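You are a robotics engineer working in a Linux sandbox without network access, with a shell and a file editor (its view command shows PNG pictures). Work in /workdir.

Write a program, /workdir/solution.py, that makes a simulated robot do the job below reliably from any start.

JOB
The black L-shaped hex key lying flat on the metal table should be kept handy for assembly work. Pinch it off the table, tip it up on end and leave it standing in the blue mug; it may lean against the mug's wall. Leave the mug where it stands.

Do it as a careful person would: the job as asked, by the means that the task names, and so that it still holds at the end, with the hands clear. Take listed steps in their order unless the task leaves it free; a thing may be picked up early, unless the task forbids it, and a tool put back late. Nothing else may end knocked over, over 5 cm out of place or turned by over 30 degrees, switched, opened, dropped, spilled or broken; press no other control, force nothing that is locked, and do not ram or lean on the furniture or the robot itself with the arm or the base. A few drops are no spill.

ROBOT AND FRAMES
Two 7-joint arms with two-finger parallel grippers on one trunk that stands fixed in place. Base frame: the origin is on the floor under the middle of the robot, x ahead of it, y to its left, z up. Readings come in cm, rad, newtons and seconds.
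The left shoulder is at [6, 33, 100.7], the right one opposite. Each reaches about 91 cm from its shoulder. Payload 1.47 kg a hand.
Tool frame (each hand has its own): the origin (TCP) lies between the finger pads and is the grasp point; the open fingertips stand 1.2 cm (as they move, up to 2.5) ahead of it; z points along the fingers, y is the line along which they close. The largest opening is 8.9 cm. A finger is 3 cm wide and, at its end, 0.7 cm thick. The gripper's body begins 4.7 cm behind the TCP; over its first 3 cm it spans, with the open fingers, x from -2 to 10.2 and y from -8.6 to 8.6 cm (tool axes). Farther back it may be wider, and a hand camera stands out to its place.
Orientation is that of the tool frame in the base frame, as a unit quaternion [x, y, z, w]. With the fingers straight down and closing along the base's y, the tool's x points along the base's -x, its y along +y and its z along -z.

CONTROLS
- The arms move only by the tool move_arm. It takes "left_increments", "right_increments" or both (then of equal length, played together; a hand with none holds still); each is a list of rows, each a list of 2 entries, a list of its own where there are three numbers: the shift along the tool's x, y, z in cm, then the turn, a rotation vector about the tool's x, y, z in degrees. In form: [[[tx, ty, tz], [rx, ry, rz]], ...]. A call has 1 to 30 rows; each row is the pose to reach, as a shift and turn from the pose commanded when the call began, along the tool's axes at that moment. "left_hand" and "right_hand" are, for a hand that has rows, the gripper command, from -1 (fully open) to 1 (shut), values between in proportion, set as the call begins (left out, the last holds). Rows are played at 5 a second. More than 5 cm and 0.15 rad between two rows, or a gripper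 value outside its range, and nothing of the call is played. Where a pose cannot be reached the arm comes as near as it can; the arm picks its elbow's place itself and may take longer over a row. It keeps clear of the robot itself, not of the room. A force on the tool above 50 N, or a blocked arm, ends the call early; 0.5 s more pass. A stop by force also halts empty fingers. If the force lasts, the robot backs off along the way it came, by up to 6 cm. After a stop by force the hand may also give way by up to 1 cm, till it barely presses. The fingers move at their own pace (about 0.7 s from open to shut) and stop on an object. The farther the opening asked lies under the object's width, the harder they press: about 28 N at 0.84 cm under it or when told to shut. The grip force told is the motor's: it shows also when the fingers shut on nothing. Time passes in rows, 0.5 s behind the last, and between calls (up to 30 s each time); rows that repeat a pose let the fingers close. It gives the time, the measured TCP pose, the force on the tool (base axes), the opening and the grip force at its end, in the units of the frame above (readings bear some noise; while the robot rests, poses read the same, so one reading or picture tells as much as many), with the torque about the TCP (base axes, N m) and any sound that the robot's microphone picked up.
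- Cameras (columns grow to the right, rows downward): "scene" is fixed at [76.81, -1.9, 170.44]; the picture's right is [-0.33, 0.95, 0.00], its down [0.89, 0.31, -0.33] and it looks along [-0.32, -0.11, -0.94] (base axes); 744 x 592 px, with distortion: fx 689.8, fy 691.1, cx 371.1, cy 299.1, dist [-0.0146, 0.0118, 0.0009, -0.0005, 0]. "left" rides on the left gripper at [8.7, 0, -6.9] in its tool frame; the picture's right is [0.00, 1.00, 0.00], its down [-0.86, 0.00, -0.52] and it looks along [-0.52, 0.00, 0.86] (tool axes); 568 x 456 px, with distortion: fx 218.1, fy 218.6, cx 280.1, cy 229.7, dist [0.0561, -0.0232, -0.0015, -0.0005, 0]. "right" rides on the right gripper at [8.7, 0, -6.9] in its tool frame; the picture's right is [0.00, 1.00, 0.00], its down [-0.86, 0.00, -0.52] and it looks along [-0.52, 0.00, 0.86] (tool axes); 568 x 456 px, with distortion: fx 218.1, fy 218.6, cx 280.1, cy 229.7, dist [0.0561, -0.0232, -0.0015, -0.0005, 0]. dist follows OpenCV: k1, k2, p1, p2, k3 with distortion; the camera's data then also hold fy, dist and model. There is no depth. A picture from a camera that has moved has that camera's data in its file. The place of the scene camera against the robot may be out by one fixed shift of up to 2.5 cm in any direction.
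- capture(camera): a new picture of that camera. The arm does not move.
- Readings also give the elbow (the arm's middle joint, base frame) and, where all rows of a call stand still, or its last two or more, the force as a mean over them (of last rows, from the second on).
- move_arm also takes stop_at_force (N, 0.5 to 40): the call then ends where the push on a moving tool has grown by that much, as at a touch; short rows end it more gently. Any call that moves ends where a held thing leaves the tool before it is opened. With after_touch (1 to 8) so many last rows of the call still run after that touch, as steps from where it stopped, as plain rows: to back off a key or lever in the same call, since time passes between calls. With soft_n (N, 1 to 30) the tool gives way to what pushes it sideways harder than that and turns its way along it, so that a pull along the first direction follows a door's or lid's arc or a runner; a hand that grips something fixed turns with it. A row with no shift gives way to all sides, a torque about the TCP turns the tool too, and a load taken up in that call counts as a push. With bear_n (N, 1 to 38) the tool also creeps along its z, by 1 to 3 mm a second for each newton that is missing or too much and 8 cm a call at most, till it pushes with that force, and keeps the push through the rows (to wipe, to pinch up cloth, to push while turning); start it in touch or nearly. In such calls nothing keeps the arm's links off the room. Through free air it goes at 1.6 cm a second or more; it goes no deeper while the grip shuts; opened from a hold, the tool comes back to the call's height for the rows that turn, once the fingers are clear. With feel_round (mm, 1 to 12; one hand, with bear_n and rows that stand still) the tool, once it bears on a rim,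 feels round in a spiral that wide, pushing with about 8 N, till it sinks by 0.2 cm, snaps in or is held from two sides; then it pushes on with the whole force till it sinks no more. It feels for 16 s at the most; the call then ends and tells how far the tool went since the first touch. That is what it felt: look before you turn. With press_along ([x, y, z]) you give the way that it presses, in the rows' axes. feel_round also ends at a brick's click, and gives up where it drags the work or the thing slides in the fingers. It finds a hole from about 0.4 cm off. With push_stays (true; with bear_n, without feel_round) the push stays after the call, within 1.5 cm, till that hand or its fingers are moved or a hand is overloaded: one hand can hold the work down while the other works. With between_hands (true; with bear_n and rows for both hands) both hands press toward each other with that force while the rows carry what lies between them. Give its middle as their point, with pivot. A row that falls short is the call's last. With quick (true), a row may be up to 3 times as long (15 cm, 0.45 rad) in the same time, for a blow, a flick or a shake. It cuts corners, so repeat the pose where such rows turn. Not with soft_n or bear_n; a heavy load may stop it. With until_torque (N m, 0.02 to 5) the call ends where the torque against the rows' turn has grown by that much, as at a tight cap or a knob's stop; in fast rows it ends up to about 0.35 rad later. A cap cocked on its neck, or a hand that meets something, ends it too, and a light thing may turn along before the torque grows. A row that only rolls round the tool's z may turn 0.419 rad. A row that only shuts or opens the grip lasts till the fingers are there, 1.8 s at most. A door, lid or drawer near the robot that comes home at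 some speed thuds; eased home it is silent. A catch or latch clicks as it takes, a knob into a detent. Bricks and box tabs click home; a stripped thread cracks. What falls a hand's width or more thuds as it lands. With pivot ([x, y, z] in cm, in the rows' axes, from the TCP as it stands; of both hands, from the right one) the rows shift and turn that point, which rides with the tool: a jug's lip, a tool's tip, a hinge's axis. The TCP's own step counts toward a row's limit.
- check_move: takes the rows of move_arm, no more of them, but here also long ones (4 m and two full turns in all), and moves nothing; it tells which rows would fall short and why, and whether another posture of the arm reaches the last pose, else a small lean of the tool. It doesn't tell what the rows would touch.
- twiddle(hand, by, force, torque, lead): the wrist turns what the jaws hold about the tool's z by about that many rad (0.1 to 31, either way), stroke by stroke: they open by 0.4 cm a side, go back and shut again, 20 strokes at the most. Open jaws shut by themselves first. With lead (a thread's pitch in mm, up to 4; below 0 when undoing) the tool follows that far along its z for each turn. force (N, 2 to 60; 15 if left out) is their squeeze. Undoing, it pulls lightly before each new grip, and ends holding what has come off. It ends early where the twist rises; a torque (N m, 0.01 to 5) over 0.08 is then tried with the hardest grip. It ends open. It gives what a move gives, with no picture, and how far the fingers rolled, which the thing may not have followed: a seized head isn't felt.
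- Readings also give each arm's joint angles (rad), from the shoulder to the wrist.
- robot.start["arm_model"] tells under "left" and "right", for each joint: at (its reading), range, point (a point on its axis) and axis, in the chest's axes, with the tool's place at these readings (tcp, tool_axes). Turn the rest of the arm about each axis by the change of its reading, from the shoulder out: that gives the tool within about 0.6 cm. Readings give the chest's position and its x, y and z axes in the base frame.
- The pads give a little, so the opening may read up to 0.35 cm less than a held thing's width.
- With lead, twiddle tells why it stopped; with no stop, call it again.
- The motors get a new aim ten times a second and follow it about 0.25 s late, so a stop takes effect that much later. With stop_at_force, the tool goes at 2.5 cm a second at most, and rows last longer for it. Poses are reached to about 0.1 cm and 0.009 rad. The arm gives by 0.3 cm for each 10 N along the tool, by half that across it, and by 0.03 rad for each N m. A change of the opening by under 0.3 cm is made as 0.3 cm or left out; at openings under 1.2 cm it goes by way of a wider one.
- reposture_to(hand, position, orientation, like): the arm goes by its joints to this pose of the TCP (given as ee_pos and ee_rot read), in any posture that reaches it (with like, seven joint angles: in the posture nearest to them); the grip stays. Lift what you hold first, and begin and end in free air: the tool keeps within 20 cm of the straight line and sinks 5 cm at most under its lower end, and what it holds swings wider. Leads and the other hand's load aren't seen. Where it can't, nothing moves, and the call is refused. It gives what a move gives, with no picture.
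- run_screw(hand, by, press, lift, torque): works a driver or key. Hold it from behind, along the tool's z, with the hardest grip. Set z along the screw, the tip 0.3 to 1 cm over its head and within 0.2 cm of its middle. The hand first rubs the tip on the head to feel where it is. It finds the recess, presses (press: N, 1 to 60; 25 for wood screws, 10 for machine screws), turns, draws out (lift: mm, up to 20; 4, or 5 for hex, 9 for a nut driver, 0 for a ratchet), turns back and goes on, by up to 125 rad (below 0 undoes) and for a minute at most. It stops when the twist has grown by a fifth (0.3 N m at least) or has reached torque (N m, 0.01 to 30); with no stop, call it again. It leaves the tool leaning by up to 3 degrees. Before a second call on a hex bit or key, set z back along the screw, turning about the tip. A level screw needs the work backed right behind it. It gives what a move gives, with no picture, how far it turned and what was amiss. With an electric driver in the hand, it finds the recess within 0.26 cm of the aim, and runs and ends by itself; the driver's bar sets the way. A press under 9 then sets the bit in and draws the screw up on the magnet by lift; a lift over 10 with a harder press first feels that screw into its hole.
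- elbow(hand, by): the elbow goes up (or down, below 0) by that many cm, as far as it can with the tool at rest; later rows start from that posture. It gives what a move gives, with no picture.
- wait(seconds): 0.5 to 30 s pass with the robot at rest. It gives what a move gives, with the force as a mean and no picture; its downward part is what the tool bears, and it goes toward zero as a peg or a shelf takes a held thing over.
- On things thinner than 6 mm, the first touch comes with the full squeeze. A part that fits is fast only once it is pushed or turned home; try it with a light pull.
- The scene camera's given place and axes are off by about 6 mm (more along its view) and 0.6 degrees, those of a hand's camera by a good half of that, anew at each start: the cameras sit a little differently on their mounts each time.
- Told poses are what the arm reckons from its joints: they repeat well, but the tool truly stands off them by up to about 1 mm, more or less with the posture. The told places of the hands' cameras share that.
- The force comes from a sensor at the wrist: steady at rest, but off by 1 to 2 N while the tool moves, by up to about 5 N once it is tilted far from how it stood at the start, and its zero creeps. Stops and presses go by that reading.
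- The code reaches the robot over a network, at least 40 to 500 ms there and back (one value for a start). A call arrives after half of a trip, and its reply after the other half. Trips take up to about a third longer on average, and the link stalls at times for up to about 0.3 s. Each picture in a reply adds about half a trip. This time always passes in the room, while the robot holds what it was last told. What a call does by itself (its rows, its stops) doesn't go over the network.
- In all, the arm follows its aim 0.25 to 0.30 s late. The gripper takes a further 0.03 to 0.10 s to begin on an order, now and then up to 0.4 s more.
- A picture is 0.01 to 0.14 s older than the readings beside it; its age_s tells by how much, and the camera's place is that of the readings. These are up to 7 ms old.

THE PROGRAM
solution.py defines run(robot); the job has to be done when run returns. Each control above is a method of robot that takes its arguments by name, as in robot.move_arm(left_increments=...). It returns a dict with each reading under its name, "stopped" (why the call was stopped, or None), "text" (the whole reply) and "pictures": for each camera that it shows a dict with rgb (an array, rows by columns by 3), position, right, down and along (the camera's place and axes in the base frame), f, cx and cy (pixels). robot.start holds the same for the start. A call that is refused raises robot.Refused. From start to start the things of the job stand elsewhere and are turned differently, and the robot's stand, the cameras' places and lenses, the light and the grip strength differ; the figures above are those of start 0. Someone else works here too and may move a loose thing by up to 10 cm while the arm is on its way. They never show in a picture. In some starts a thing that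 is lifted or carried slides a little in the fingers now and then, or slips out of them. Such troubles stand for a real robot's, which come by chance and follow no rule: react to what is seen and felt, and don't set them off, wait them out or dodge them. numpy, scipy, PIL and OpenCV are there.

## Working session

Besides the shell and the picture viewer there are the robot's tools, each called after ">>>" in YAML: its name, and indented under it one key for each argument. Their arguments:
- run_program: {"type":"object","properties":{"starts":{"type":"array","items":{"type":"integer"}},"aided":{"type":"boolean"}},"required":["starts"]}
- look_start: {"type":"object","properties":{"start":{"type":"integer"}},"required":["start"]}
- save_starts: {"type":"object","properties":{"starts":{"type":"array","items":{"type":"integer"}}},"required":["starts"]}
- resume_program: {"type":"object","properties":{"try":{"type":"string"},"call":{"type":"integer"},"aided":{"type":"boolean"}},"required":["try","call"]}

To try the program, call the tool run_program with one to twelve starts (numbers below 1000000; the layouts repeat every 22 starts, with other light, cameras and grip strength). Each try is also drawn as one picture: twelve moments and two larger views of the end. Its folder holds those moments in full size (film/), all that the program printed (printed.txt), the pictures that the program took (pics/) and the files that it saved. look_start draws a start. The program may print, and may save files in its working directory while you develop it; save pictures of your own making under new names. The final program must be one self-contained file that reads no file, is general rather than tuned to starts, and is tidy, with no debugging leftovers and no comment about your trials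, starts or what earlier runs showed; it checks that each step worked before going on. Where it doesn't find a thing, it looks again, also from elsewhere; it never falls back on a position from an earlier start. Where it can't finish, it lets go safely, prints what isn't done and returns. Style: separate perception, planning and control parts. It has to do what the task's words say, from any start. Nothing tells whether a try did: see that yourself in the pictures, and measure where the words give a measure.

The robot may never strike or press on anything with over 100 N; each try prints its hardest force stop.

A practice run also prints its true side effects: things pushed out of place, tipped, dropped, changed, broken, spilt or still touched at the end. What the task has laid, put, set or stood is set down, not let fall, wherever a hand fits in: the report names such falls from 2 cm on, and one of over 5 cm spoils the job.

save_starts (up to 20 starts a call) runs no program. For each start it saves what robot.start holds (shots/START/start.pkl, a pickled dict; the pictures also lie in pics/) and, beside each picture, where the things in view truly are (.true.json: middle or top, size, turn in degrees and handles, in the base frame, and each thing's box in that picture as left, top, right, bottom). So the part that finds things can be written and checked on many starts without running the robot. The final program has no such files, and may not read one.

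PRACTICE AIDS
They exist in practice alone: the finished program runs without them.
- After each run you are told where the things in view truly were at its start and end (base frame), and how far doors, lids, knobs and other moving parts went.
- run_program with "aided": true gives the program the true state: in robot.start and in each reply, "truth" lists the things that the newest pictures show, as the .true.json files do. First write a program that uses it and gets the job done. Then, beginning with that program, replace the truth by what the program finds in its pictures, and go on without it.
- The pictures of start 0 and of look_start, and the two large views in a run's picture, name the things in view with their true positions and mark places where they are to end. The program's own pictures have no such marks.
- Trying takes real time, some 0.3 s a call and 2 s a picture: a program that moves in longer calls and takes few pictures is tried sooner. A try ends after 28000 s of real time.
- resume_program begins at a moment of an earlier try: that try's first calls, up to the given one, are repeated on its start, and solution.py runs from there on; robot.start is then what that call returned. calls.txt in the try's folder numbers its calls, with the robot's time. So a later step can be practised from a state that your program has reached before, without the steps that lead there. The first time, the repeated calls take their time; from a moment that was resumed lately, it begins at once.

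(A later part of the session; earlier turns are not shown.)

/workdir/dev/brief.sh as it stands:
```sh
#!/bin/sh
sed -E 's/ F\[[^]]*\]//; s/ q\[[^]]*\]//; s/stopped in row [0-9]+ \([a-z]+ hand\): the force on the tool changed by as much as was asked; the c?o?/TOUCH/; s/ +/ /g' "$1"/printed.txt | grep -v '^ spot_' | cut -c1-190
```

>>> run_program:
  starts: [4,5,6,7,8,9,10,11]
  aided: true

```text
start 4: the program ran to its end; ended at 228 s after 89 calls; force stops 0; side effects: none; picture: runs/007_start4/film.png
truly, at the start (base frame, cm): large hex key middle [72.2, -1.7, 85.3], turned 158.0 degrees; mug top [73.4, -20.6, 85.7], turned 70.0 degrees
truly, at the end (base frame, cm): large hex key middle [73.4, -20.4, 90.3], turned -100.0 degrees; mug top [73.4, -20.6, 85.7], turned 70.0 degrees
truly, parts that move: control cabinet door turns from 0 (shut) to 115 (open) degrees: 0 at the start, 0 to 0 on the way, 0 at the end; cabinet latch turns from 0 (shut) to 90 (open) degrees: -0 at the start, -0 to -0 on the way, -0 at the end
 -> [ 71.1, 12.3,100.3] w0.71 F[ 0. , 0. ,-0.8] q[ 0.3, 0.7, 0.3, 1.2, 0.2, 0.6,-0.1]  KEY [72.7, 16.3, 98.0] y35.0 t23 z[96.5, 99.6] MUG [73.4, -20.6]
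      199 move r n17 f -> [ 71.9, -9.8,105.2] w0.71 F[ 0.3,-0.4,-1.2] q[ 0.3, 0.4,-0. , 1.5, 0.5, 0.8, 1.5]  KEY [75.0, -8.6, 101.6] y-40.0 t74 z[96.7, 106.6] MUG [73.4, -20.6]
      203 move r n16 f -> [ 72.5,-21. ,107.9] w0.71 F[-0.1, 0.1,-0.8] q[ 0.3, 0.4,-0.2, 1.4, 0.5, 1. , 2.3]  KEY [74.4, -20.9, 103.4] y-160.0 t76 z[98.6, 108.2] MUG [73.4, -20.6]
      pic 18 right  KEY [74.4, -20.9, 103.4] y-160.0 t76 z[98.6, 108.2] MUG [73.4, -20.6]
    measure_held_key pose([-2.47 -0.15  1.24] x[0.72 0.01 0.69] y[ 0.02 -1.   -0.01])
    measure_mug [ 73.27 -20.88  94.5 ] 0.81
      206 move r n4 f -> [ 72.6,-20.9,105.3] w0.71 F[ 0.1,-0.5,-0.3] q[ 0.3, 0.4,-0.2, 1.5, 0.6, 0.9, 2.3]  KEY [74.5, -20.7, 100.9] y-163.0 t78 z[96.1, 105.7] MUG [73.4, -20.6]
      pic 19 right  KEY [74.5, -20.7, 100.9] y-163.0 t78 z[96.1, 105.7] MUG [73.4, -20.6]
    measure_held_key pose([-2.41 -0.18  1.25] x[0.71 0.01 0.7 ] y[ 0.05 -1.   -0.04])
    measure_mug [ 73.3  -20.89  94.5 ] 0.83
      211 move r n17 f4.0 -> [ 72.6,-20.8, 97.1] w0.71 F[-0.5,-0.2,-0.4] q[ 0.3, 0.4,-0.2, 1.6, 0.7, 0.8, 2.2]  KEY [74.4, -20.6, 92.6] y-162.0 t77 z[87.8, 97.5] MUG [73.4, -20.6]
      216 move r n20 f1.5 -> [ 72.6,-20.8, 94.9] w0.71 F[-0.1, 0. , 0. ] q[ 0.2, 0.5,-0.2, 1.6, 0.7, 0.7, 2.1] stopped in row 20 (right hand): the force on the tool changed by as much as was asked; the KEY [74.5, -20.7, 90.5] y-161.0 t77 z[85.6, 95.3] MUG [73.4, -20.6]
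    lower -0.05
      218 move r n4 f -> [ 72.6,-20.9, 94.9] w1.68 F[-0.2,-0.2,-0.1] q[ 0.2, 0.5,-0.2, 1.6, 0.7, 0.7, 2.1]  KEY [73.4, -20.4, 90.3] y-100.0 t98 z[85.3, 95.4] MUG [73.4, -20.6]
      220 move r n9 f -> [ 72.6,-20.8, 98.5] w1.68 F[-0.2,-0.5,-0.6] q[ 0.3, 0.4,-0.2, 1.6, 0.6, 0.8, 2.2]  KEY [73.4, -20.4, 90.3] y-100.0 t98 z[85.3, 95.4] MUG [73.4, -20.6]
      222 move r n5 f -> [ 68.8,-21.7,108.7] w1.68 F[ 0.2,-0.1,-0.9] q[ 0.4, 0.3,-0.3, 1.4, 0.1, 1.1, 2.5]  KEY [73.4, -20.4, 90.3] y-100.0 t98 z[85.3, 95.4] MUG [73.4, -20.6]
      pic 20 right  KEY [73.4, -20.4, 90.3] y-100.0 t98 z[85.3, 95.4] MUG [73.4, -20.6]
    measure_mug [ 73.21 -20.97  94.5 ] 0.7
    key_stands_in_mug True
The hex key stands in the mug.
 > clear_hands
      228 repo r n0 f -> [ 39. ,-55.6,115.7] w1.68 F[ 0.2,-0.4, 0. ] q[-0.6,-0.2,-0. , 1.7,-0. , 1.6,-0.9]  KEY [73.4, -20.4, 90.3] y-100.0 t98 z[85.3, 95.4] MUG [73.4, -20.6]

start 5: the program ran to its end; ended at 157 s after 59 calls; force stops 0; side effects: none; picture: runs/007_start5/film.png
truly, at the start (base frame, cm): large hex key middle [62.8, 15.3, 85.3], turned -138.0 degrees; mug top [60.9, -42.9, 85.7], turned 93.0 degrees; mug middle [60.8, -41.1, 89.7], turned 93.0 degrees
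truly, at the end (base frame, cm): large hex key middle [60.5, -42.5, 90.3], turned -111.0 degrees; mug top [60.9, -42.9, 85.7], turned 93.0 degrees; mug middle [60.8, -41.1, 89.7], turned 93.0 degrees
truly, parts that move: cabinet latch turns from 0 (shut) to 90 (open) degrees: -0 at the start, -0 to -0 on the way, -0 at the end; control cabinet door turns from 0 (shut) to 115 (open) degrees: 0 at the start, 0 to 0 on the way, 0 at the end; waffle iron lid turns from 0 (shut) to 100 (open) degrees: -0 at the start, -0 to -0 on the way, -0 at the end; browning dial turns from 0 (shut) to 240 (open) degrees: 0 at the start, 0 to 0 on the way, 0 at the end
 KEY [61.5, -43.4, 103.3] y179.0 t75 z[98.5, 108.1] MUG [60.9, -42.9]
      pic 10 right  KEY [61.5, -43.4, 103.3] y180.0 t75 z[98.5, 108.1] MUG [60.9, -42.9]
    measure_held_key pose([-2.38 -0.03  1.28] x[0.71 0.01 0.7 ] y[ 0.02 -1.   -0.  ])
    measure_mug [ 60.51 -43.01  94.5 ] 0.78
    measure_mug [ 97.44 -55.51  94.5 ] 0.1
    measure_mug [ 95.02 -53.98  94.5 ] 0.08
      133 move r n3 f -> [ 59.9,-42.8,105.4] w0.73 F[-0.2, 0. ,-0.1] q[-0.2,-0.1,-0.1, 2. , 0.5, 0.8, 2.3]  KEY [61.7, -43.4, 101.0] y177.0 t77 z[96.2, 105.9] MUG [60.9, -42.9]
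      pic 11 right  KEY [61.7, -43.4, 101.0] y177.0 t77 z[96.2, 105.9] MUG [60.9, -42.9]
    measure_held_key pose([-2.37 -0.04  1.29] x[0.71 0.01 0.7 ] y[ 0.02 -1.   -0.  ])
    measure_mug [ 60.55 -42.98  94.5 ] 0.73
    measure_mug [ 96.78 -55.19  94.5 ] 0.09
    measure_mug [ 94.84 -54.16  94.5 ] 0.11
      138 move r n17 f4.0 -> [ 59.9,-42.9, 97.3] w0.73 F[-0.3, 0.1,-0.2] q[-0.1, 0. ,-0.1, 2.2, 0.6, 0.6, 2.1]  KEY [61.8, -43.4, 92.9] y177.0 t77 z[88.0, 97.7] MUG [60.9, -42.9]
      143 move r n20 f1.5 -> [ 60. ,-42.8, 94.9] w0.73 F[-0.3, 0. , 0. ] q[-0.1, 0.1,-0.1, 2.2, 0.7, 0.6, 2.1]  KEY [61.8, -43.4, 90.5] y179.0 t77 z[85.7, 95.3] MUG [60.9, -42.9]
      145 move r n7 f1.5 -> [ 60. ,-42.8, 94.8] w0.73 F[0. ,0. ,0.4] q[-0.1, 0.1,-0.1, 2.2, 0.7, 0.6, 2. ] stopped in row 2 (right hand): the force on the tool changed by as much as was asked; the  KEY [61.8, -43.4, 90.5] y178.0 t77 z[85.6, 95.3] MUG [60.9, -42.9]
    lower -0.19
      146 move r n4 f -> [ 60. ,-42.8, 94.8] w1.68 F[-0.3, 0.1, 0.5] q[-0.1, 0.1,-0.1, 2.2, 0.7, 0.6, 2.1]  KEY [60.5, -42.5, 90.3] y-111.0 t103 z[85.3, 95.3] MUG [60.9, -42.9]
      149 move r n9 f -> [ 59.9,-42.8, 98.4] w1.68 F[-0.1, 0. , 0.3] q[-0.1, 0. ,-0.1, 2.1, 0.6, 0.7, 2.1]  KEY [60.5, -42.5, 90.3] y-111.0 t103 z[85.3, 95.3] MUG [60.9, -42.9]
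      151 move r n6 f -> [ 56.8,-42.3,109. ] w1.68 F[-0.6, 0.5, 0.5] q[-0.1,-0.1,-0.1, 1.8,-0. , 1.1, 2.6]  KEY [60.5, -42.5, 90.3] y-111.0 t103 z[85.3, 95.3] MUG [60.9, -42.9]
      pic 12 right  KEY [60.5, -42.5, 90.3] y-111.0 t103 z[85.3, 95.3] MUG [60.9, -42.9]
    measure_mug [ 60.46 -43.02  94.5 ] 0.71
    measure_mug [ 98.57 -57.66  94.5 ] 0.11
    measure_mug [ 97.12 -54.73  94.5 ] 0.1
    key_stands_in_mug True
The hex key stands in the mug.
 > clear_hands
      157 repo r n0 f -> [ 39. ,-55.6,115.8] w1.68 F[-0.5, 0.1, 0.3] q[-0.5,-0.2,-0.1, 1.7,-0. , 1.6,-0.9]  KEY [60.5, -42.5, 90.3] y-111.0 t103 z[85.3, 95.3] MUG [60.9, -42.9]

start 6: the program ran to its end; ended at 100 s after 42 calls; force stops 0; side effects: none; picture: runs/007_start6/film.png
truly, at the start (base frame, cm): large hex key middle [71.4, 12.9, 85.3], turned -50.0 degrees; mug top [62.3, -14.3, 85.7], turned -106.0 degrees; mug middle [61.8, -16.0, 89.7], turned -106.0 degrees
truly, at the end (base frame, cm): large hex key middle [63.4, -15.2, 90.3], turned 162.0 degrees; mug top [62.3, -14.3, 85.7], turned -106.0 degrees
truly, parts that move: cabinet latch turns from 0 (shut) to 90 (open) degrees: -0 at the start, -0 to -0 on the way, -0 at the end; control cabinet door turns from 0 (shut) to 115 (open) degrees: 0 at the start, 0 to 0 on the way, 0 at the end
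4, 1.6,-0.5, 0.7,-1.6]  KEY [64.5, -9.3, 102.1] y-101.0 t74 z[97.2, 107.1] MUG [62.3, -14.3]
      78 move l n14 f -> [ 61.8,-14.2,107.8] w0.71 F[-0.4, 0.1,-0.1] q[ 0.6, 0.6, 0.4, 1. ,-0.7, 1.1,-2.3]  KEY [63.3, -15.5, 103.4] y144.0 t79 z[98.6, 108.3] MUG [62.3, -14.3]
      pic 7 left  KEY [63.3, -15.5, 103.4] y144.0 t79 z[98.6, 108.2] MUG [62.3, -14.3]
    measure_held_key pose([-2.4   0.06  1.12] x[0.67 0.02 0.74] y[ 0.1  -0.99 -0.06])
    measure_mug [ 62.15 -14.21  94.5 ] 0.78
    measure_mug [ 95.07 -46.4   94.5 ] 0.09
    measure_mug [ 97.02 -48.36  94.5 ] 0.1
      81 move l n4 f -> [ 61.7,-13.8,105.3] w0.71 F[-0.1, 0.2,-0.2] q[ 0.5, 0.7, 0.4, 1. ,-0.7, 1.2,-2.3]  KEY [62.9, -15.1, 100.8] y149.0 t76 z[96.0, 105.6] MUG [62.3, -14.3]
      pic 8 left  KEY [62.8, -15.2, 100.8] y149.0 t76 z[96.0, 105.6] MUG [62.3, -14.3]
    measure_held_key pose([-2.56  0.01  1.04] x[0.69 0.03 0.72] y[ 0.13 -0.99 -0.09])
    measure_mug [ 62.15 -14.21  94.5 ] 0.78
    measure_mug [ 95.57 -47.18  94.5 ] 0.11
    measure_mug [ 93.45 -44.67  94.5 ] 0.09
      86 move l n17 f4.0 -> [ 61.7,-13.8, 96.8] w0.68 F[-0.8, 0.2, 0. ] q[ 0.5, 0.7, 0.4, 1.3,-0.7, 0.9,-2.2]  KEY [62.9, -15.1, 92.4] y148.0 t77 z[87.6, 97.2] MUG [62.3, -14.3]
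      90 move l n20 f1.5 -> [ 61.7,-13.9, 94.9] w0.68 F[ 0. ,-0.2, 1.1] q[ 0.5, 0.7, 0.4, 1.3,-0.8, 0.9,-2.2] stopped in row 20 (left hand): the force on the tool changed by as much as was asked; the  KEY [62.9, -15.2, 90.4] y148.0 t77 z[85.6, 95.2] MUG [62.3, -14.3]
    lower 0.21
      92 move l n4 f -> [ 61.7,-13.9, 94.9] w1.67 F[-0.3,-0.3, 0.6] q[ 0.5, 0.7, 0.4, 1.3,-0.8, 0.9,-2.2]  KEY [63.4, -15.2, 90.3] y162.0 t73 z[85.5, 95.0] MUG [62.3, -14.3]
      95 move l n9 f -> [ 61.7,-13.8, 98.4] w1.67 F[-0.5, 0. ,-0.2] q[ 0.5, 0.7, 0.4, 1.3,-0.7, 0.9,-2.2]  KEY [63.4, -15.2, 90.3] y162.0 t73 z[85.5, 95.0] MUG [62.3, -14.3]
      97 move l n5 f -> [ 57.8,-10.6,108.4] w1.67 F[-0.5,-0.7, 0.7] q[ 0.3, 0.5, 0.6, 1.3,-0.3, 1.1,-2.4]  KEY [63.4, -15.2, 90.3] y162.0 t73 z[85.5, 95.0] MUG [62.3, -14.3]
      pic 9 left  KEY [63.4, -15.2, 90.3] y162.0 t73 z[85.5, 95.0] MUG [62.3, -14.3]
    measure_mug [ 62.04 -14.19  94.5 ] 0.73
    measure_mug [ 95.31 -46.63  94.5 ] 0.11
    measure_mug [58.48 -6.16 94.5 ] 0.06
    key_stands_in_mug True
The hex key stands in the mug.
 > clear_hands
      100 repo l n0 f -> [ 39. , 55.7,115.7] w1.67 F[-0.3,-0.1, 0.4] q[-0.6,-0.2,-0. , 1.7,-0. , 1.6,-0.9]  KEY [63.4, -15.2, 90.3] y162.0 t73 z[85.5, 95.0] MUG [62.3, -14.3]

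start 7: the program ran to its end; ended at 77 s after 32 calls; force stops 0; side effects: none; picture: runs/007_start7/film.png
truly, at the start (base frame, cm): large hex key middle [61.3, -8.3, 85.3], turned 34.0 degrees; mug top [72.4, -41.1, 85.7], turned 123.0 degrees; mug middle [71.4, -39.6, 89.7], turned 123.0 degrees; round flask middle [86.8, 5.5, 91.8], turned -90.0 degrees
truly, at the end (base frame, cm): large hex key middle [72.2, -40.7, 90.3], turned -126.0 degrees; mug top [72.4, -41.1, 85.7], turned 123.0 degrees; mug middle [71.4, -39.6, 89.7], turned 123.0 degrees
truly, parts that move: browning dial turns from 0 (shut) to 240 (open) degrees: 0 at the start, 0 to 0 on the way, 0 at the end; waffle iron lid turns from 0 (shut) to 100 (open) degrees: -0 at the start, -0 to -0 on the way, -0 at the end
.7, 1.4]  KEY [70.8, -32.0, 102.3] y-56.0 t73 z[97.3, 107.2] MUG [72.4, -41.1]
      54 move r n16 f -> [ 71.1,-41.2,107.7] w0.73 F[ 0.3,-0.3,-0.8] q[-0.2, 0.3,-0. , 1.5, 0.4, 1. , 2.4]  KEY [72.9, -41.5, 103.2] y179.0 t76 z[98.4, 108.1] MUG [72.4, -41.1]
      pic 5 right  KEY [72.9, -41.5, 103.2] y179.0 t76 z[98.4, 108.1] MUG [72.4, -41.1]
    measure_held_key pose([-2.45  0.06  1.14] x[0.69 0.01 0.72] y[ 0.02 -1.   -0.01])
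    measure_mug [ 72.37 -41.28  94.5 ] 0.72
    measure_mug [100.19 -54.68  94.5 ] 0.08
    measure_mug [ 99.23 -51.35  94.5 ] 0.11
      56 move r n4 f -> [ 71.8,-41.2,105.3] w0.73 F[ 0.1,-0.1,-0.1] q[-0.2, 0.3,-0. , 1.5, 0.4, 0.9, 2.4]  KEY [73.5, -41.6, 100.8] y-180.0 t76 z[96.0, 105.6] MUG [72.4, -41.1]
      pic 6 right  KEY [73.5, -41.6, 100.8] y-179.0 t76 z[96.0, 105.6] MUG [72.4, -41.1]
    measure_held_key pose([-2.47  0.08  1.15] x[0.7  0.   0.72] y[ 0.02 -1.   -0.02])
    measure_mug [ 72.36 -41.26  94.5 ] 0.73
    measure_mug [100.49 -55.58  94.5 ] 0.07
    measure_mug [ 99.67 -52.83  94.5 ] 0.08
      61 move r n17 f4.0 -> [ 71.8,-41.2, 97.2] w0.73 F[ 0.3,-0.8,-0.2] q[-0.3, 0.4, 0.1, 1.7, 0.5, 0.7, 2.3]  KEY [73.5, -41.6, 92.7] y-180.0 t76 z[87.8, 97.5] MUG [72.4, -41.1]
      66 move r n20 f1.5 -> [ 71.8,-41.2, 94.9] w0.73 F[0.2,0. ,0.4] q[-0.3, 0.4, 0.1, 1.7, 0.5, 0.7, 2.2] stopped in row 20 (right hand): the force on the tool changed by as much as was asked; the KEY [73.5, -41.6, 90.4] y-179.0 t76 z[85.6, 95.3] MUG [72.4, -41.1]
    lower 0.04
      68 move r n4 f -> [ 71.8,-41.2, 94.9] w1.67 F[ 0.3,-0.2,-0.3] q[-0.3, 0.4, 0.1, 1.7, 0.5, 0.7, 2.2]  KEY [72.2, -40.7, 90.3] y-126.0 t102 z[85.3, 95.3] MUG [72.4, -41.1]
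      70 move r n9 f -> [ 71.8,-41.3, 98.4] w1.67 F[ 0.2,-0.3,-0.4] q[-0.3, 0.4, 0.1, 1.6, 0.5, 0.8, 2.3]  KEY [72.2, -40.7, 90.3] y-126.0 t102 z[85.3, 95.3] MUG [72.4, -41.1]
      72 move r n5 f -> [ 68.2,-40.8,108.9] w1.67 F[0.4,0. ,0. ] q[-0.1, 0.3,-0.1, 1.4, 0. , 1.2, 2.6]  KEY [72.2, -40.7, 90.3] y-126.0 t102 z[85.3, 95.3] MUG [72.4, -41.1]
      pic 7 right  KEY [72.2, -40.7, 90.3] y-126.0 t102 z[85.3, 95.3] MUG [72.4, -41.1]
    measure_mug [ 72.38 -41.23  94.5 ] 0.71
    measure_mug [100.27 -53.93  94.5 ] 0.07
    measure_mug [ 99.43 -51.54  94.5 ] 0.08
    key_stands_in_mug True
The hex key stands in the mug.
 > clear_hands
      77 repo r n0 f -> [ 39. ,-55.6,115.7] w1.67 F[ 0.2,-0.4,-0.2] q[-0.6,-0.2,-0. , 1.7,-0. , 1.6,-0.9]  KEY [72.2, -40.7, 90.3] y-126.0 t102 z[85.3, 95.3] MUG [72.4, -41.1]

start 8: the program ran to its end; ended at 116 s after 51 calls; force stops 0; side effects: none; picture: runs/007_start8/film.png
truly, at the start (base frame, cm): large hex key middle [77.2, 29.0, 85.3], turned 58.0 degrees; mug top [76.7, 10.9, 85.7], turned 37.0 degrees
truly, at the end (base frame, cm): large hex key middle [77.2, 10.4, 90.3], turned -179.0 degrees; mug top [76.7, 10.9, 85.7], turned 37.0 degrees
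truly, parts that move: cabinet latch turns from 0 (shut) to 90 (open) degrees: -0 at the start, -0 to -0 on the way, -0 at the end; near organiser lid turns from 0 (shut) to 105 (open) degrees: -0 at the start, -0 to -0 on the way, -0 at the end
[102.1, 103.0] MUG [76.7, 10.9]
      86 move l n16 f -> [ 75.7, 19.5,106. ] w0.67 F[ 0.1, 0.1,-0.1] q[-0. , 0.7, 0.6, 1.1,-0.9, 1.3,-0. ]  KEY [79.4, 20.5, 103.8] y-27.0 t32 z[101.6, 105.9] MUG [76.7, 10.9]
      89 move l n15 f -> [ 76.1, 13.8,106.8] w0.67 F[ 0.5,-0.1,-0.3] q[-0.1, 0.6, 0.8, 1.3,-1.1, 1.1,-1.4]  KEY [78.4, 12.3, 103.4] y-105.0 t63 z[98.8, 108.1] MUG [76.7, 10.9]
      93 move l n15 f -> [ 76.2, 11.1,107.3] w0.67 F[ 0. ,-0.3,-0.1] q[-0.1, 0.6, 0.8, 1.3,-1.2, 1. ,-2. ]  KEY [77.7, 10.3, 103.2] y178.0 t70 z[98.5, 107.8] MUG [76.7, 10.9]
      pic 9 left  KEY [77.7, 10.2, 103.1] y178.0 t70 z[98.5, 107.8] MUG [76.7, 10.9]
    measure_held_key pose([-2.44  0.01  1.78] x[0.91 0.01 0.42] y[ 0.02 -1.   -0.02])
    measure_mug [76.57 10.98 94.5 ] 0.62
      95 move l n4 f -> [ 76.1, 11.2,104.8] w0.67 F[ 0.1,-0.4,-0.1] q[-0.1, 0.6, 0.8, 1.4,-1.2, 1. ,-2. ]  KEY [77.6, 10.4, 100.6] y178.0 t70 z[96.0, 105.3] MUG [76.7, 10.9]
      pic 10 left  KEY [77.6, 10.4, 100.7] y178.0 t70 z[96.0, 105.4] MUG [76.7, 10.9]
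    measure_held_key pose([-2.49  0.06  1.76] x[0.91 0.01 0.42] y[ 0.01 -1.   -0.01])
    measure_mug [76.6  10.98 94.5 ] 0.64
      100 move l n17 f4.0 -> [76.2,11.1,96.5] w0.67 F[ 0.2,-0.3, 0. ] q[-0.1, 0.7, 0.7, 1.5,-1.4, 0.8,-1.8]  KEY [77.7, 10.3, 92.4] y180.0 t70 z[87.7, 97.1] MUG [76.7, 10.9]
      105 move l n20 f1.5 -> [76.1,11.2,94.4] w0.67 F[ 0. ,-0.2, 0.1] q[-0.1, 0.7, 0.7, 1.5,-1.4, 0.8,-1.8] stopped in row 20 (left hand): the force on the tool changed by as much as was asked; the  KEY [77.6, 10.3, 90.3] y179.0 t70 z[85.6, 95.0] MUG [76.7, 10.9]
    lower 0.04
      106 move l n4 f -> [76.1,11.2,94.4] w1.66 F[-0.1,-0.3, 0.2] q[-0.1, 0.7, 0.7, 1.5,-1.4, 0.8,-1.8]  KEY [77.2, 10.4, 90.3] y-179.0 t75 z[85.3, 95.2] MUG [76.7, 10.9]
      109 move l n9 f -> [76.1,11.2,97.9] w1.66 F[ 0.3,-0.4, 0.3] q[-0.1, 0.7, 0.7, 1.5,-1.3, 0.9,-1.8]  KEY [77.2, 10.4, 90.3] y-179.0 t75 z[85.3, 95.2] MUG [76.7, 10.9]
      112 move l n9 f -> [ 71.2, 12.7,108.3] w1.66 F[ 0.1,-0.1,-0.3] q[-0.4, 0.6, 1. , 1.2,-0.6, 1.2,-2.3]  KEY [77.2, 10.4, 90.3] y-179.0 t75 z[85.3, 95.2] MUG [76.7, 10.9]
      pic 11 left  KEY [77.2, 10.4, 90.3] y-179.0 t75 z[85.3, 95.2] MUG [76.7, 10.9]
    measure_mug [76.57 10.97 94.5 ] 0.83
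    key_stands_in_mug True
The hex key stands in the mug.
 > clear_hands
      115 repo l n0 f -> [ 39.1, 55.6,115.6] w1.66 F[ 0.1,-0.2,-0.3] q[-0.6,-0.2,-0. , 1.7, 0. , 1.6,-0.9]  KEY [77.2, 10.4, 90.3] y-179.0 t75 z[85.3, 95.2] MUG [76.7, 10.9]

start 9: the program ran to its end; ended at 235 s after 105 calls; force stops 0; side effects: none; picture: runs/007_start9/film.png
truly, at the start (base frame, cm): large hex key middle [59.8, 16.0, 85.3], turned -144.0 degrees; mug top [63.4, -16.5, 85.7], turned -120.0 degrees; mug middle [62.5, -18.1, 89.7], turned -120.0 degrees
truly, at the end (base frame, cm): large hex key middle [63.2, -16.9, 90.4], turned 124.0 degrees; mug top [63.4, -16.5, 85.7], turned -120.0 degrees
truly, parts that move: cabinet latch turns from 0 (shut) to 90 (open) degrees: -0 at the start, -0 to -0 on the way, -0 at the end; control cabinet door turns from 0 (shut) to 115 (open) degrees: 0 at the start, 0 to 0 on the way, 0 at the end
 0.9, 1.4, 1.4, 2.1]  KEY [63.1, -17.7, 103.2] y86.0 t76 z[98.4, 108.0] MUG [63.4, -16.5]
      pic 22 left  KEY [63.1, -17.7, 103.2] y86.0 t76 z[98.4, 108.0] MUG [63.4, -16.5]
    measure_held_key pose([-2.36 -0.09  1.23] x[0.69 0.01 0.73] y[ 0.03 -1.   -0.01])
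    measure_mug [ 63.4 -16.5  94.5] 0.87
    measure_mug [ 99.41 -29.39  94.5 ] 0.12
    measure_mug [103.84 -30.09  94.5 ] 0.07
      214 move l n3 f -> [ 63.6,-15.9,105.4] w0.71 F[-0.3,-0.1,-1. ] q[-2. ,-1. , 1.8, 0.9, 1.4, 1.4, 2.1]  KEY [63.0, -17.6, 100.8] y92.0 t75 z[96.0, 105.6] MUG [63.4, -16.5]
      pic 23 left  KEY [63.0, -17.6, 100.8] y92.0 t75 z[96.0, 105.6] MUG [63.4, -16.5]
    measure_held_key pose([-2.39 -0.11  1.22] x[0.69 0.01 0.72] y[ 0.02 -1.    0.  ])
    measure_mug [ 63.4  -16.53  94.5 ] 0.78
    measure_mug [ 96.89 -27.61  94.5 ] 0.11
    measure_mug [100.79 -28.43  94.5 ] 0.08
      218 move l n17 f4.0 -> [ 63.6,-15.9, 97.3] w0.71 F[ 0.1, 0. ,-0.8] q[-1.9,-1.1, 1.8, 1.1, 1.5, 1.2, 2. ]  KEY [63.0, -17.7, 92.7] y90.0 t75 z[87.9, 97.5] MUG [63.4, -16.5]
      223 move l n20 f1.5 -> [ 63.7,-15.9, 95. ] w0.71 F[ 0.4,-0.2, 0. ] q[-1.9,-1.1, 1.9, 1.2, 1.5, 1.2, 2. ]  KEY [63.1, -17.7, 90.4] y90.0 t75 z[85.6, 95.2] MUG [63.4, -16.5]
      224 move l n8 f1.5 -> [ 63.6,-15.9, 95. ] w0.71 F[ 0.1,-0.3,-0.2] q[-1.9,-1.1, 1.9, 1.2, 1.5, 1.2, 2. ] stopped in row 2 (left hand): the force on the tool changed by as much as was asked; the c KEY [63.0, -17.6, 90.4] y92.0 t75 z[85.6, 95.2] MUG [63.4, -16.5]
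    lower -0.05
      226 move l n4 f -> [ 63.6,-15.9, 95. ] w1.68 F[-0.2,-0.2,-0.5] q[-1.9,-1.1, 1.9, 1.2, 1.5, 1.2, 2. ]  KEY [63.2, -16.9, 90.4] y124.0 t82 z[85.3, 95.4] MUG [63.4, -16.5]
      228 move l n9 f -> [ 63.6,-15.9, 98.5] w1.68 F[-0.1, 0.2,-0.5] q[-1.9,-1.1, 1.8, 1.1, 1.4, 1.3, 2. ]  KEY [63.2, -16.9, 90.4] y124.0 t82 z[85.3, 95.4] MUG [63.4, -16.5]
      230 move l n5 f -> [ 58.7,-12.5,108.2] w1.68 F[ 0. , 0. ,-0.5] q[-1.7,-1. , 1.6, 1.2, 1.2, 1.4, 2.1]  KEY [63.2, -16.9, 90.4] y124.0 t82 z[85.3, 95.4] MUG [63.4, -16.5]
      pic 24 left  KEY [63.2, -16.9, 90.4] y124.0 t82 z[85.3, 95.4] MUG [63.4, -16.5]
    measure_mug [ 63.35 -16.49  94.5 ] 0.83
    measure_mug [65.37 -8.35 94.5 ] 0.08
    measure_mug [ 98.96 -29.75  94.5 ] 0.12
    key_stands_in_mug True
The hex key stands in the mug.
 > clear_hands
      235 repo l n0 f -> [ 39. , 55.6,115.7] w1.68 F[ 0. , 0. ,-0.3] q[-0.6,-0.2, 0. , 1.7, 0. , 1.6,-0.9]  KEY [63.2, -16.9, 90.4] y124.0 t82 z[85.3, 95.4] MUG [63.4, -16.5]

start 10: the program ran to its end; ended at 186 s after 72 calls; force stops 0; side effects: none; picture: runs/007_start10/film.png
truly, at the start (base frame, cm): large hex key middle [63.3, 27.0, 85.3], turned 134.0 degrees; mug top [73.1, -19.7, 85.7], turned 70.0 degrees; mug middle [73.7, -18.0, 89.7], turned 70.0 degrees
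truly, at the end (base frame, cm): large hex key middle [74.0, -19.2, 90.4], turned -117.0 degrees; mug top [73.1, -19.7, 85.7], turned 70.0 degrees
truly, parts that move: cabinet latch turns from 0 (shut) to 90 (open) degrees: -0 at the start, -0 to -0 on the way, -0 at the end; control cabinet door turns from 0 (shut) to 115 (open) degrees: 0 at the start, 0 to 0 on the way, 0 at the end
.   -0.02])
    measure_mug [ 72.78 -19.8   94.5 ] 0.74
      158 move r n2 f -> [ 72.2,-19.9,105.3] w0.73 F[-0.4, 0.3,-0.5] q[ 0.3, 0.4,-0.3, 1.4, 0.5, 1. , 2.4]  KEY [73.9, -20.0, 100.8] y-158.0 t73 z[96.0, 105.6] MUG [73.1, -19.7]
      pic 16 right  KEY [73.9, -20.0, 100.8] y-158.0 t73 z[96.0, 105.6] MUG [73.1, -19.7]
    measure_held_key pose([-2.4   0.06  1.27] x[ 0.71 -0.01  0.7 ] y[ 0.01 -1.   -0.02])
    measure_mug [ 72.8  -19.77  94.5 ] 0.78
      161 move r n3 f -> [ 72.2,-19.9,105.4] w0.73 F[-0.7, 0.3,-0.2] q[ 0.3, 0.4,-0.3, 1.5, 0.6, 1. , 2.3]  KEY [74.1, -19.8, 101.0] y-160.0 t77 z[96.1, 105.8] MUG [73.1, -19.7]
      pic 17 right  KEY [74.2, -19.8, 101.0] y-160.0 t77 z[96.1, 105.8] MUG [73.1, -19.7]
    measure_held_key pose([-2.37  0.06  1.29] x[ 0.71 -0.01  0.7 ] y[ 0.02 -1.   -0.03])
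    measure_mug [ 72.78 -19.79  94.5 ] 0.79
      166 move r n17 f4.0 -> [ 72.3,-19.9, 97.2] w0.73 F[-0.7, 0.3,-0.3] q[ 0.3, 0.4,-0.2, 1.6, 0.7, 0.8, 2.2]  KEY [74.2, -19.8, 92.8] y-162.0 t77 z[87.9, 97.6] MUG [73.1, -19.7]
      171 move r n20 f1.5 -> [ 72.2,-19.9, 94.9] w0.73 F[-0.6, 0.6, 0.2] q[ 0.3, 0.5,-0.2, 1.6, 0.7, 0.7, 2.1]  KEY [74.1, -19.7, 90.5] y-162.0 t77 z[85.6, 95.3] MUG [73.1, -19.7]
      172 move r n7 f1.5 -> [ 72.3,-19.9, 94.9] w0.73 F[-1. , 0.4, 0.6] q[ 0.3, 0.5,-0.2, 1.6, 0.7, 0.7, 2.1] stopped in row 2 (right hand): the force on the tool changed by as much as was asked; the  KEY [74.2, -19.8, 90.5] y-160.0 t77 z[85.6, 95.3] MUG [73.1, -19.7]
    lower -0.12
      174 move r n4 f -> [ 72.3,-19.9, 94.9] w1.67 F[-0.6, 0.3, 0.1] q[ 0.3, 0.5,-0.2, 1.6, 0.7, 0.7, 2.1]  KEY [74.0, -19.2, 90.4] y-117.0 t79 z[85.4, 95.4] MUG [73.1, -19.7]
      177 move r n9 f -> [ 72.3,-19.9, 98.5] w1.67 F[-0.6, 0.4, 0.1] q[ 0.3, 0.4,-0.2, 1.6, 0.7, 0.8, 2.2]  KEY [74.0, -19.2, 90.4] y-117.0 t79 z[85.4, 95.4] MUG [73.1, -19.7]
      180 move r n6 f -> [ 68.5,-20.5,108.7] w1.67 F[-0.5, 0.3, 0.5] q[ 0.5, 0.3,-0.4, 1.4, 0.1, 1.2, 2.5]  KEY [74.0, -19.2, 90.4] y-117.0 t79 z[85.4, 95.4] MUG [73.1, -19.7]
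      pic 18 right  KEY [74.0, -19.2, 90.4] y-117.0 t79 z[85.4, 95.4] MUG [73.1, -19.7]
    measure_mug [ 72.76 -19.83  94.5 ] 0.63
    measure_mug [103.08 -39.61  94.5 ] 0.06
    measure_mug [ 70.52 -27.75  94.5 ] 0.05
    key_stands_in_mug True
The hex key stands in the mug.
 > clear_hands
      186 repo r n0 f -> [ 39. ,-55.5,115.6] w1.67 F[-0.4, 0.1, 0.1] q[-0.5,-0.2,-0. , 1.7,-0. , 1.6,-0.9]  KEY [74.0, -19.2, 90.4] y-117.0 t79 z[85.4, 95.4] MUG [73.1, -19.7]

start 11: the program ran to its end; ended at 402 s after 160 calls; force stops 0; side effects: none; picture: runs/007_start11/film.png
truly, at the start (base frame, cm): large hex key middle [80.8, 29.1, 85.3], turned 3.0 degrees; mug top [84.4, -25.7, 85.7], turned 97.0 degrees
truly, at the end (base frame, cm): large hex key middle [84.6, -26.4, 90.0], turned 162.0 degrees; mug top [84.4, -25.7, 85.7], turned 97.0 degrees
truly, parts that move: cabinet latch turns from 0 (shut) to 90 (open) degrees: -0 at the start, -0 to -0 on the way, -0 at the end; near organiser lid turns from 0 (shut) to 105 (open) degrees: -0 at the start, -0 to -0 on the way, -0 at the end; near organiser front clip turns from 0 (shut) to 75 (open) degrees: 0 at the start, 0 to 0 on the way, 0 at the end; control cabinet door turns from 0 (shut) to 115 (open) degrees: 0 at the start, 0 to 0 on the way, 0 at the end; waffle iron lid turns from 0 (shut) to 100 (open) degrees: -0 at the start, -0 to -0 on the way, -0 at the end; browning dial turns from 0 (shut) to 240 (open) degrees: 0 at the start, 0 to 0 on the way, 0 at the end
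7,-2.5]  KEY [84.6, -26.6, 100.8] y124.0 t81 z[95.9, 105.7] MUG [84.4, -25.7]
      pic 32 right  KEY [84.6, -26.6, 100.8] y124.0 t81 z[95.9, 105.7] MUG [84.4, -25.7]
    measure_held_key pose([-2.88  0.23  0.99] x[0.76 0.   0.65] y[ 0.04 -1.   -0.04])
    measure_mug [ 84.47 -25.51  94.5 ] 0.66
    measure_mug [103.03 -52.22  94.5 ] 0.08
    measure_mug [100.69 -49.33  94.5 ] 0.19
      375 move r n6 f -> [ 83. ,-24.9,104.6] w0.71 F[-0.7, 0.2,-0.4] q[-2.6,-0.7, 2.6, 1.2, 0.2, 0.7,-2.8]  KEY [84.5, -26.5, 100.7] y144.0 t77 z[95.9, 105.5] MUG [84.4, -25.7]
      pic 33 right  KEY [84.5, -26.5, 100.7] y144.0 t77 z[95.9, 105.6] MUG [84.4, -25.7]
    measure_held_key pose([-2.87  0.25  0.99] x[0.76 0.   0.65] y[ 0.04 -1.   -0.04])
    measure_mug [ 84.43 -25.49  94.5 ] 0.72
    measure_mug [ 78.29 -30.28  94.5 ] 0.07
    measure_mug [ 86.75 -21.09  94.5 ] 0.18
      381 move r n17 f4.0 -> [ 84. ,-25.3, 96.5] w0.71 F[-1.2, 0. ,-0.4] q[-2.7,-0.9, 2.6, 1. , 0.3, 0.8,-2.8]  KEY [85.0, -26.8, 92.4] y151.0 t69 z[87.7, 97.1] MUG [84.4, -25.7]
      386 move r n20 f1.5 -> [ 84.1,-25.2, 94.3] w0.71 F[-0.7, 0.3, 0.6] q[-2.7,-0.9, 2.6, 1. , 0.3, 0.8,-2.9] stopped in row 20 (right hand): the force on the tool changed by as much as was asked; the KEY [85.0, -26.6, 90.2] y153.0 t68 z[85.6, 94.9] MUG [84.4, -25.7]
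    lower 0.04
      388 move r n4 f -> [ 84.1,-25.2, 94.3] w1.68 F[-0.9, 0. ,-0.2] q[-2.7,-0.9, 2.6, 1. , 0.3, 0.8,-2.8]  KEY [84.6, -26.4, 90.0] y162.0 t64 z[85.3, 94.6] MUG [84.4, -25.7]
      390 move r n9 f -> [ 84.1,-25.3, 97.9] w1.68 F[-0.7,-0.2,-0.3] q[-2.7,-0.9, 2.6, 1. , 0.3, 0.9,-2.8]  KEY [84.6, -26.4, 90.0] y162.0 t64 z[85.3, 94.6] MUG [84.4, -25.7]
      392 move r n5 f -> [ 77.6,-26.2,107.9] w1.68 F[-0.9, 0. ,-0.5] q[-2.7,-0.6, 2.6, 1.2, 0.4, 1. ,-2.8]  KEY [84.6, -26.4, 90.0] y162.0 t64 z[85.3, 94.6] MUG [84.4, -25.7]
      pic 34 right  KEY [84.6, -26.4, 90.0] y162.0 t64 z[85.3, 94.6] MUG [84.4, -25.7]
    measure_mug [ 84.36 -25.47  94.5 ] 0.72
    measure_mug [ 77.46 -30.48  94.5 ] 0.1
    measure_mug [ 86.73 -21.71  94.5 ] 0.23
    key_stands_in_mug True
The hex key stands in the mug.
 > clear_hands
      397 move r n17 f -> [ 58.3,-40.9,111.5] w1.68 F[-0.5, 0.1,-0.6] q[-2.3, 0. , 2.1, 1.7, 0.1, 1.2,-1.7]  KEY [84.6, -26.4, 90.0] y162.0 t64 z[85.3, 94.6] MUG [84.4, -25.7]
      402 move r n17 f -> [ 39.1,-55.7,115.8] w1.68 F[-0.9, 0.1,-0.5] q[-2.7, 0.4, 2.3, 1.7,-0.3, 1.7,-0.7]  KEY [84.6, -26.4, 90.0] y162.0 t64 z[85.3, 94.6] MUG [84.4, -25.7]
```

```bash
cd /workdir; for s in 4 5 6 7 8 9 10 11; do echo "== $s"; dev/brief.sh runs/007_start$s | grep -v '^ measure_mug.* 0\.[012][0-9]*$' | grep -B3 -E 'Setback' | cut -c1-230;  grep best_pinch runs/007_start$s/printed.txt | uniq | tr -d '\n' | sed 's/ *best_pinch//g'; echo; done
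```

```text
== 4
 pic 10 left KEY [73.1, -21.4, 101.1] y47.0 t89 z[96.3, 106.0] MUG [73.4, -20.6]
 measure_held_key pose([-1.37 0.08 2.31] x[0.66 0. 0.75] y[ 0.03 -1. -0.02])
 measure_mug [ 73.52 -20.49 94.5 ] 0.61
Setback: this hand cannot reach the mug with the key held so.
 left(6.3,0.0,f180,p35) left(1.1,0.0,f0,p35) right(1.6,0.0,f0,p45)
== 5
 left(6.3,0.0,f180,p35) right(1.6,0.0,f0,p45)
== 6
 measure_camera_shift [-0.13 -0.15 -0.91]
 measure_key key([69.6,12.5,85.3],-53,1) 0.1
 track_key None
Setback: the key is not under the fingers.
 left(1.6,0.0,f0,p45)
== 7
 right(1.6,0.0,f0,p45)
== 8
 lower -0.07
 36 move l n4 f -> [76.7,25.5,87.9] w0.67 KEY [77.2, 29.0, 85.3] y58.0 t0 z[85.0, 85.6] MUG [76.7, 10.9]
 38 move l n6 f -> [76.7,25.4,90.5] w0.00 stopped in row 6 (left hand): the held thing left the tool; the commanded pose is now the KEY [77.2, 28.8, 85.3] y58.0 t0 z[85.0, 85.6] MUG [76.7, 1
Setback: the key is not in the fingers.
 left(1.1,0.0,f0,p25)
== 9
 measure_camera_shift [ 0.14 -0.06 0.49]
 measure_key key([58.3,18.3,85.3],-148,1) 0.07
 track_key None
Setback: the key is not under the fingers.
--
 lower -0.07
 67 move l n4 f -> [64.8,17.3,87.9] w0.76 KEY [67.0, 16.9, 85.3] y-150.0 t0 z[85.0, 85.6] MUG [63.4, -16.5]
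 68 move l n6 f -> [64.8,17.4,90.2] w0.00 stopped in row 5 (left hand): the held thing left the tool; the commanded pose is now the KEY [67.4, 16.3, 85.3] y-151.0 t0 z[85.0, 85.6] MUG [63.4,
Setback: the key is not in the fingers.
--
 lower -0.03
 164 move l n4 f -> [64. ,16.4,87.9] w0.71 KEY [63.6, 20.5, 85.3] y74.0 t0 z[85.0, 85.6] MUG [63.4, -16.5]
 166 move l n6 f -> [64. ,16.4,90.9] w0.00 stopped in row 6 (left hand): the held thing left the tool; the commanded pose is now the KEY [63.6, 20.2, 85.3] y75.0 t0 z[85.0, 85.6] MUG [63.4, 
Setback: the key is not in the fingers.
 left(1.1,0.0,f0,p30) left(6.3,0.0,f180,p35) left(1.6,0.0,f0,p45)
== 10
 measure_camera_shift [-0.1 0.11 -0.2 ]
 measure_key key([65.7,29.3,85.3],135,1) 0.04
 track_key None
Setback: the key is not under the fingers.
 left(6.3,0.0,f180,p35) right(1.6,0.0,f0,p45)
== 11
 > stand_in_mug
 > bring_to_mug
 106 move r n20 f -> [ 77.4, -0.8,103.3] w0.00 stopped in row 20 (right hand): the held thing left the tool; the commanded pose is now th KEY [72.3, -5.9, 85.5] y-56.0 t163 z[84.2, 86.7] MUG
Setback: the key is not in the fingers.
--
 > stand_in_mug
 > bring_to_mug
 208 move r n20 f -> [ 74.5, -1.4,100.9] w0.00 stopped in row 9 (right hand): the held thing left the tool; the commanded pose is now the KEY [79.2, -0.2, 85.3] y-49.0 t0 z[85.0, 85.6] MUG [
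Setback: the key is not in the fingers.
--
 lower 0.05
 304 move r n4 f -> [73.9, 0.9,87.9] w0.71 KEY [78.1, 1.3, 85.3] y-15.0 t0 z[85.0, 85.6] MUG [84.4, -25.7]
 306 move r n6 f -> [73.9, 0.9,91. ] w0.00 stopped in row 6 (right hand): the held thing left the tool; the commanded pose is now the KEY [78.0, 1.4, 85.3] y-14.0 t0 z[85.0, 85.6] MUG [84.4,
Setback: the key is not in the fingers.
 left(5.3,0.0,f0,p35) right(1.6,0.0,f0,p45) left(5.3,0.0,f0,p35) right(1.6,0.0,f0,p45) left(5.3,0.0,f0,p35) right(1.6,0.0,f0,p45) right(2.1,0.0,f0,p40)
```

```bash
cd /workdir; ls; ls dev runs; wc -l dev/*.py; cat dev/build.sh dev/brief.sh; cat dev/p9_debug.py
```

```text
dev
pics
runs
shots
solution.py
start0
dev:
brief.sh
build.sh
e1.py
e2.py
e3.py
final.py
kin.py
lib0.py
lib1.py
p1_geometry.py
p2_perception.py
p2b_table.py
p2c_hand.py
p3_planning.py
p4_control.py
p5_job.py
p9_debug.py

runs:
003_start0
004_start0
005_start0
005_start2
005_start21
005_start22
005_start6
005_start7
006_start0
006_start1
006_start2
006_start3
007_start10
007_start11
007_start4
007_start5
007_start6
007_start7
007_start8
007_start9
    36 dev/e1.py
    49 dev/e2.py
    25 dev/e3.py
  1219 dev/final.py
    23 dev/kin.py
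    32 dev/lib0.py
    29 dev/lib1.py
   130 dev/p1_geometry.py
   291 dev/p2_perception.py
    61 dev/p2b_table.py
    70 dev/p2c_hand.py
   323 dev/p3_planning.py
    97 dev/p4_control.py
   247 dev/p5_job.py
    48 dev/p9_debug.py
  2680 total
#!/bin/sh
cd /workdir/dev
cat p1_geometry.py p2_perception.py p2b_table.py p2c_hand.py p3_planning.py p4_control.py p5_job.py > final.py
if [ "$1" = final ]; then cp final.py ../solution.py; else cat final.py p9_debug.py > ../solution.py; fi
python3 -c "exec(open('/workdir/solution.py').read())"; python3 -m pyflakes final.py 2>/dev/null; wc -l final.py
#!/bin/sh
sed -E 's/ F\[[^]]*\]//; s/ q\[[^]]*\]//; s/stopped in row [0-9]+ \([a-z]+ hand\): the force on the tool changed by as much as was asked; the c?o?/TOUCH/; s/ +/ /g' "$1"/printed.txt | grep -v '^ spot_' | cut -c1-190


# ---------------- development logging ----------------
import pickle as _pk, functools as _ft
_run=run
def _fmt(v): return np.array2string(np.asarray(v,float),precision=1,suppress_small=True,separator=',')
class _Proxy:
    def __init__(s,r): s.r=r; s.start=r.start; s.Refused=r.Refused; s.log=[]; s.last=r.start; s.truth=r.start.get('truth')
    def __getattr__(s,n):
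        def f(**k):
            o=getattr(s.r,n)(**k)
            if o.get('truth'): s.truth=o['truth']
            if 'time' in o: s.last=o
            side=k.get('hand') or k.get('camera') or ('left' if 'left_increments' in k else 'right')
            t=''
            for x in o.get('truth') or []:
                if 'hex' in x['name']: t+=' KEY %s y%s t%s z%s'%(x['centre'],x['yaw'],x['tilt'],x['foot_top_z'])
                if x['name']=='mug' and 'top' in x: t+=' MUG %s'%x['top'][:2]
            if n=='capture':
                s.log.append(dict(cam=side,pic=o['pictures'][side],last={a:b for a,b in s.last.items() if a!='pictures'},truth=o.get('truth')))
                print('      pic',len(s.log)-1,side,t)
            else:
                print('      %.0f %s %s n%d f%s -> %s w%.2f F%s q%s %s%s'%(o['time'],n[:4],side[0],len(k.get(side+'_increments',[])),k.get('stop_at_force',''),_fmt(o[side+'_ee_pos']),o[side+'_grip_width'],_fmt(o[side+'_wrist_force']),_fmt(o[side+'_joint angles']),(o['stopped'] or '')[:90],t)+(' SOUND '+o['text'][o['text'].find('sound'):][:80] if 'sound' in o['text'] else ''))
            return o
        return f
def _show(o):
    if isinstance(o,FlatKey): return 'key(%s,%.0f,%d)'%(_fmt(o.middle),np.degrees(o.yaw),o.hand)
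    if isinstance(o,Pose): return 'pose(%s x%s y%s)'%(np.round(o.place,2),np.round(o.axes[:,0],2),np.round(o.axes[:,1],2))
    if isinstance(o,Pinch): return '%s(%.1f,%.1f,f%.0f,p%.0f)'%(o.side,o.along,o.across,np.degrees(o.facing),np.degrees(o.pitch))
    if isinstance(o,Insertion): return 'ins(%s %s z%s c%.1f)'%(_fmt(o.gate.place),_fmt(o.seated.place),np.round(o.seated.axes[:,2],2),o.cost)
    if isinstance(o,tuple): return ' '.join(_show(x) for x in o)
    if isinstance(o,(np.ndarray,float,np.floating)): return str(np.round(o,2))
    return str(o) if isinstance(o,(bool,np.bool_,type(None))) else ''
def _wrap(f,name,before=False):
    @_ft.wraps(f)
    def g(*a,**k):
        if before: print(' >',name)
        o=f(*a,**k)
        if not before: print('   ',name,_show(o))
        return o
    return g
for _n in 'spot_key measure_key measure_mug track_key measure_camera_shift measure_held_key key_stands_in_mug'.split(): globals()[_n]=_wrap(globals()[_n],_n)
for _n in 'survey approach pinch_key lay_down bring_to_mug stand_in_mug clear_hands'.split(): setattr(Job,_n,_wrap(getattr(Job,_n),_n,True))
Planner.best_pinch=_wrap(Planner.best_pinch,'best_pinch'); Job.lower=staticmethod(_wrap(Job.lower,'lower'))
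def run(robot):
    P=_Proxy(robot)
    try: _run(P)
    finally: _pk.dump(P.log,open('log.pkl','wb'))
```

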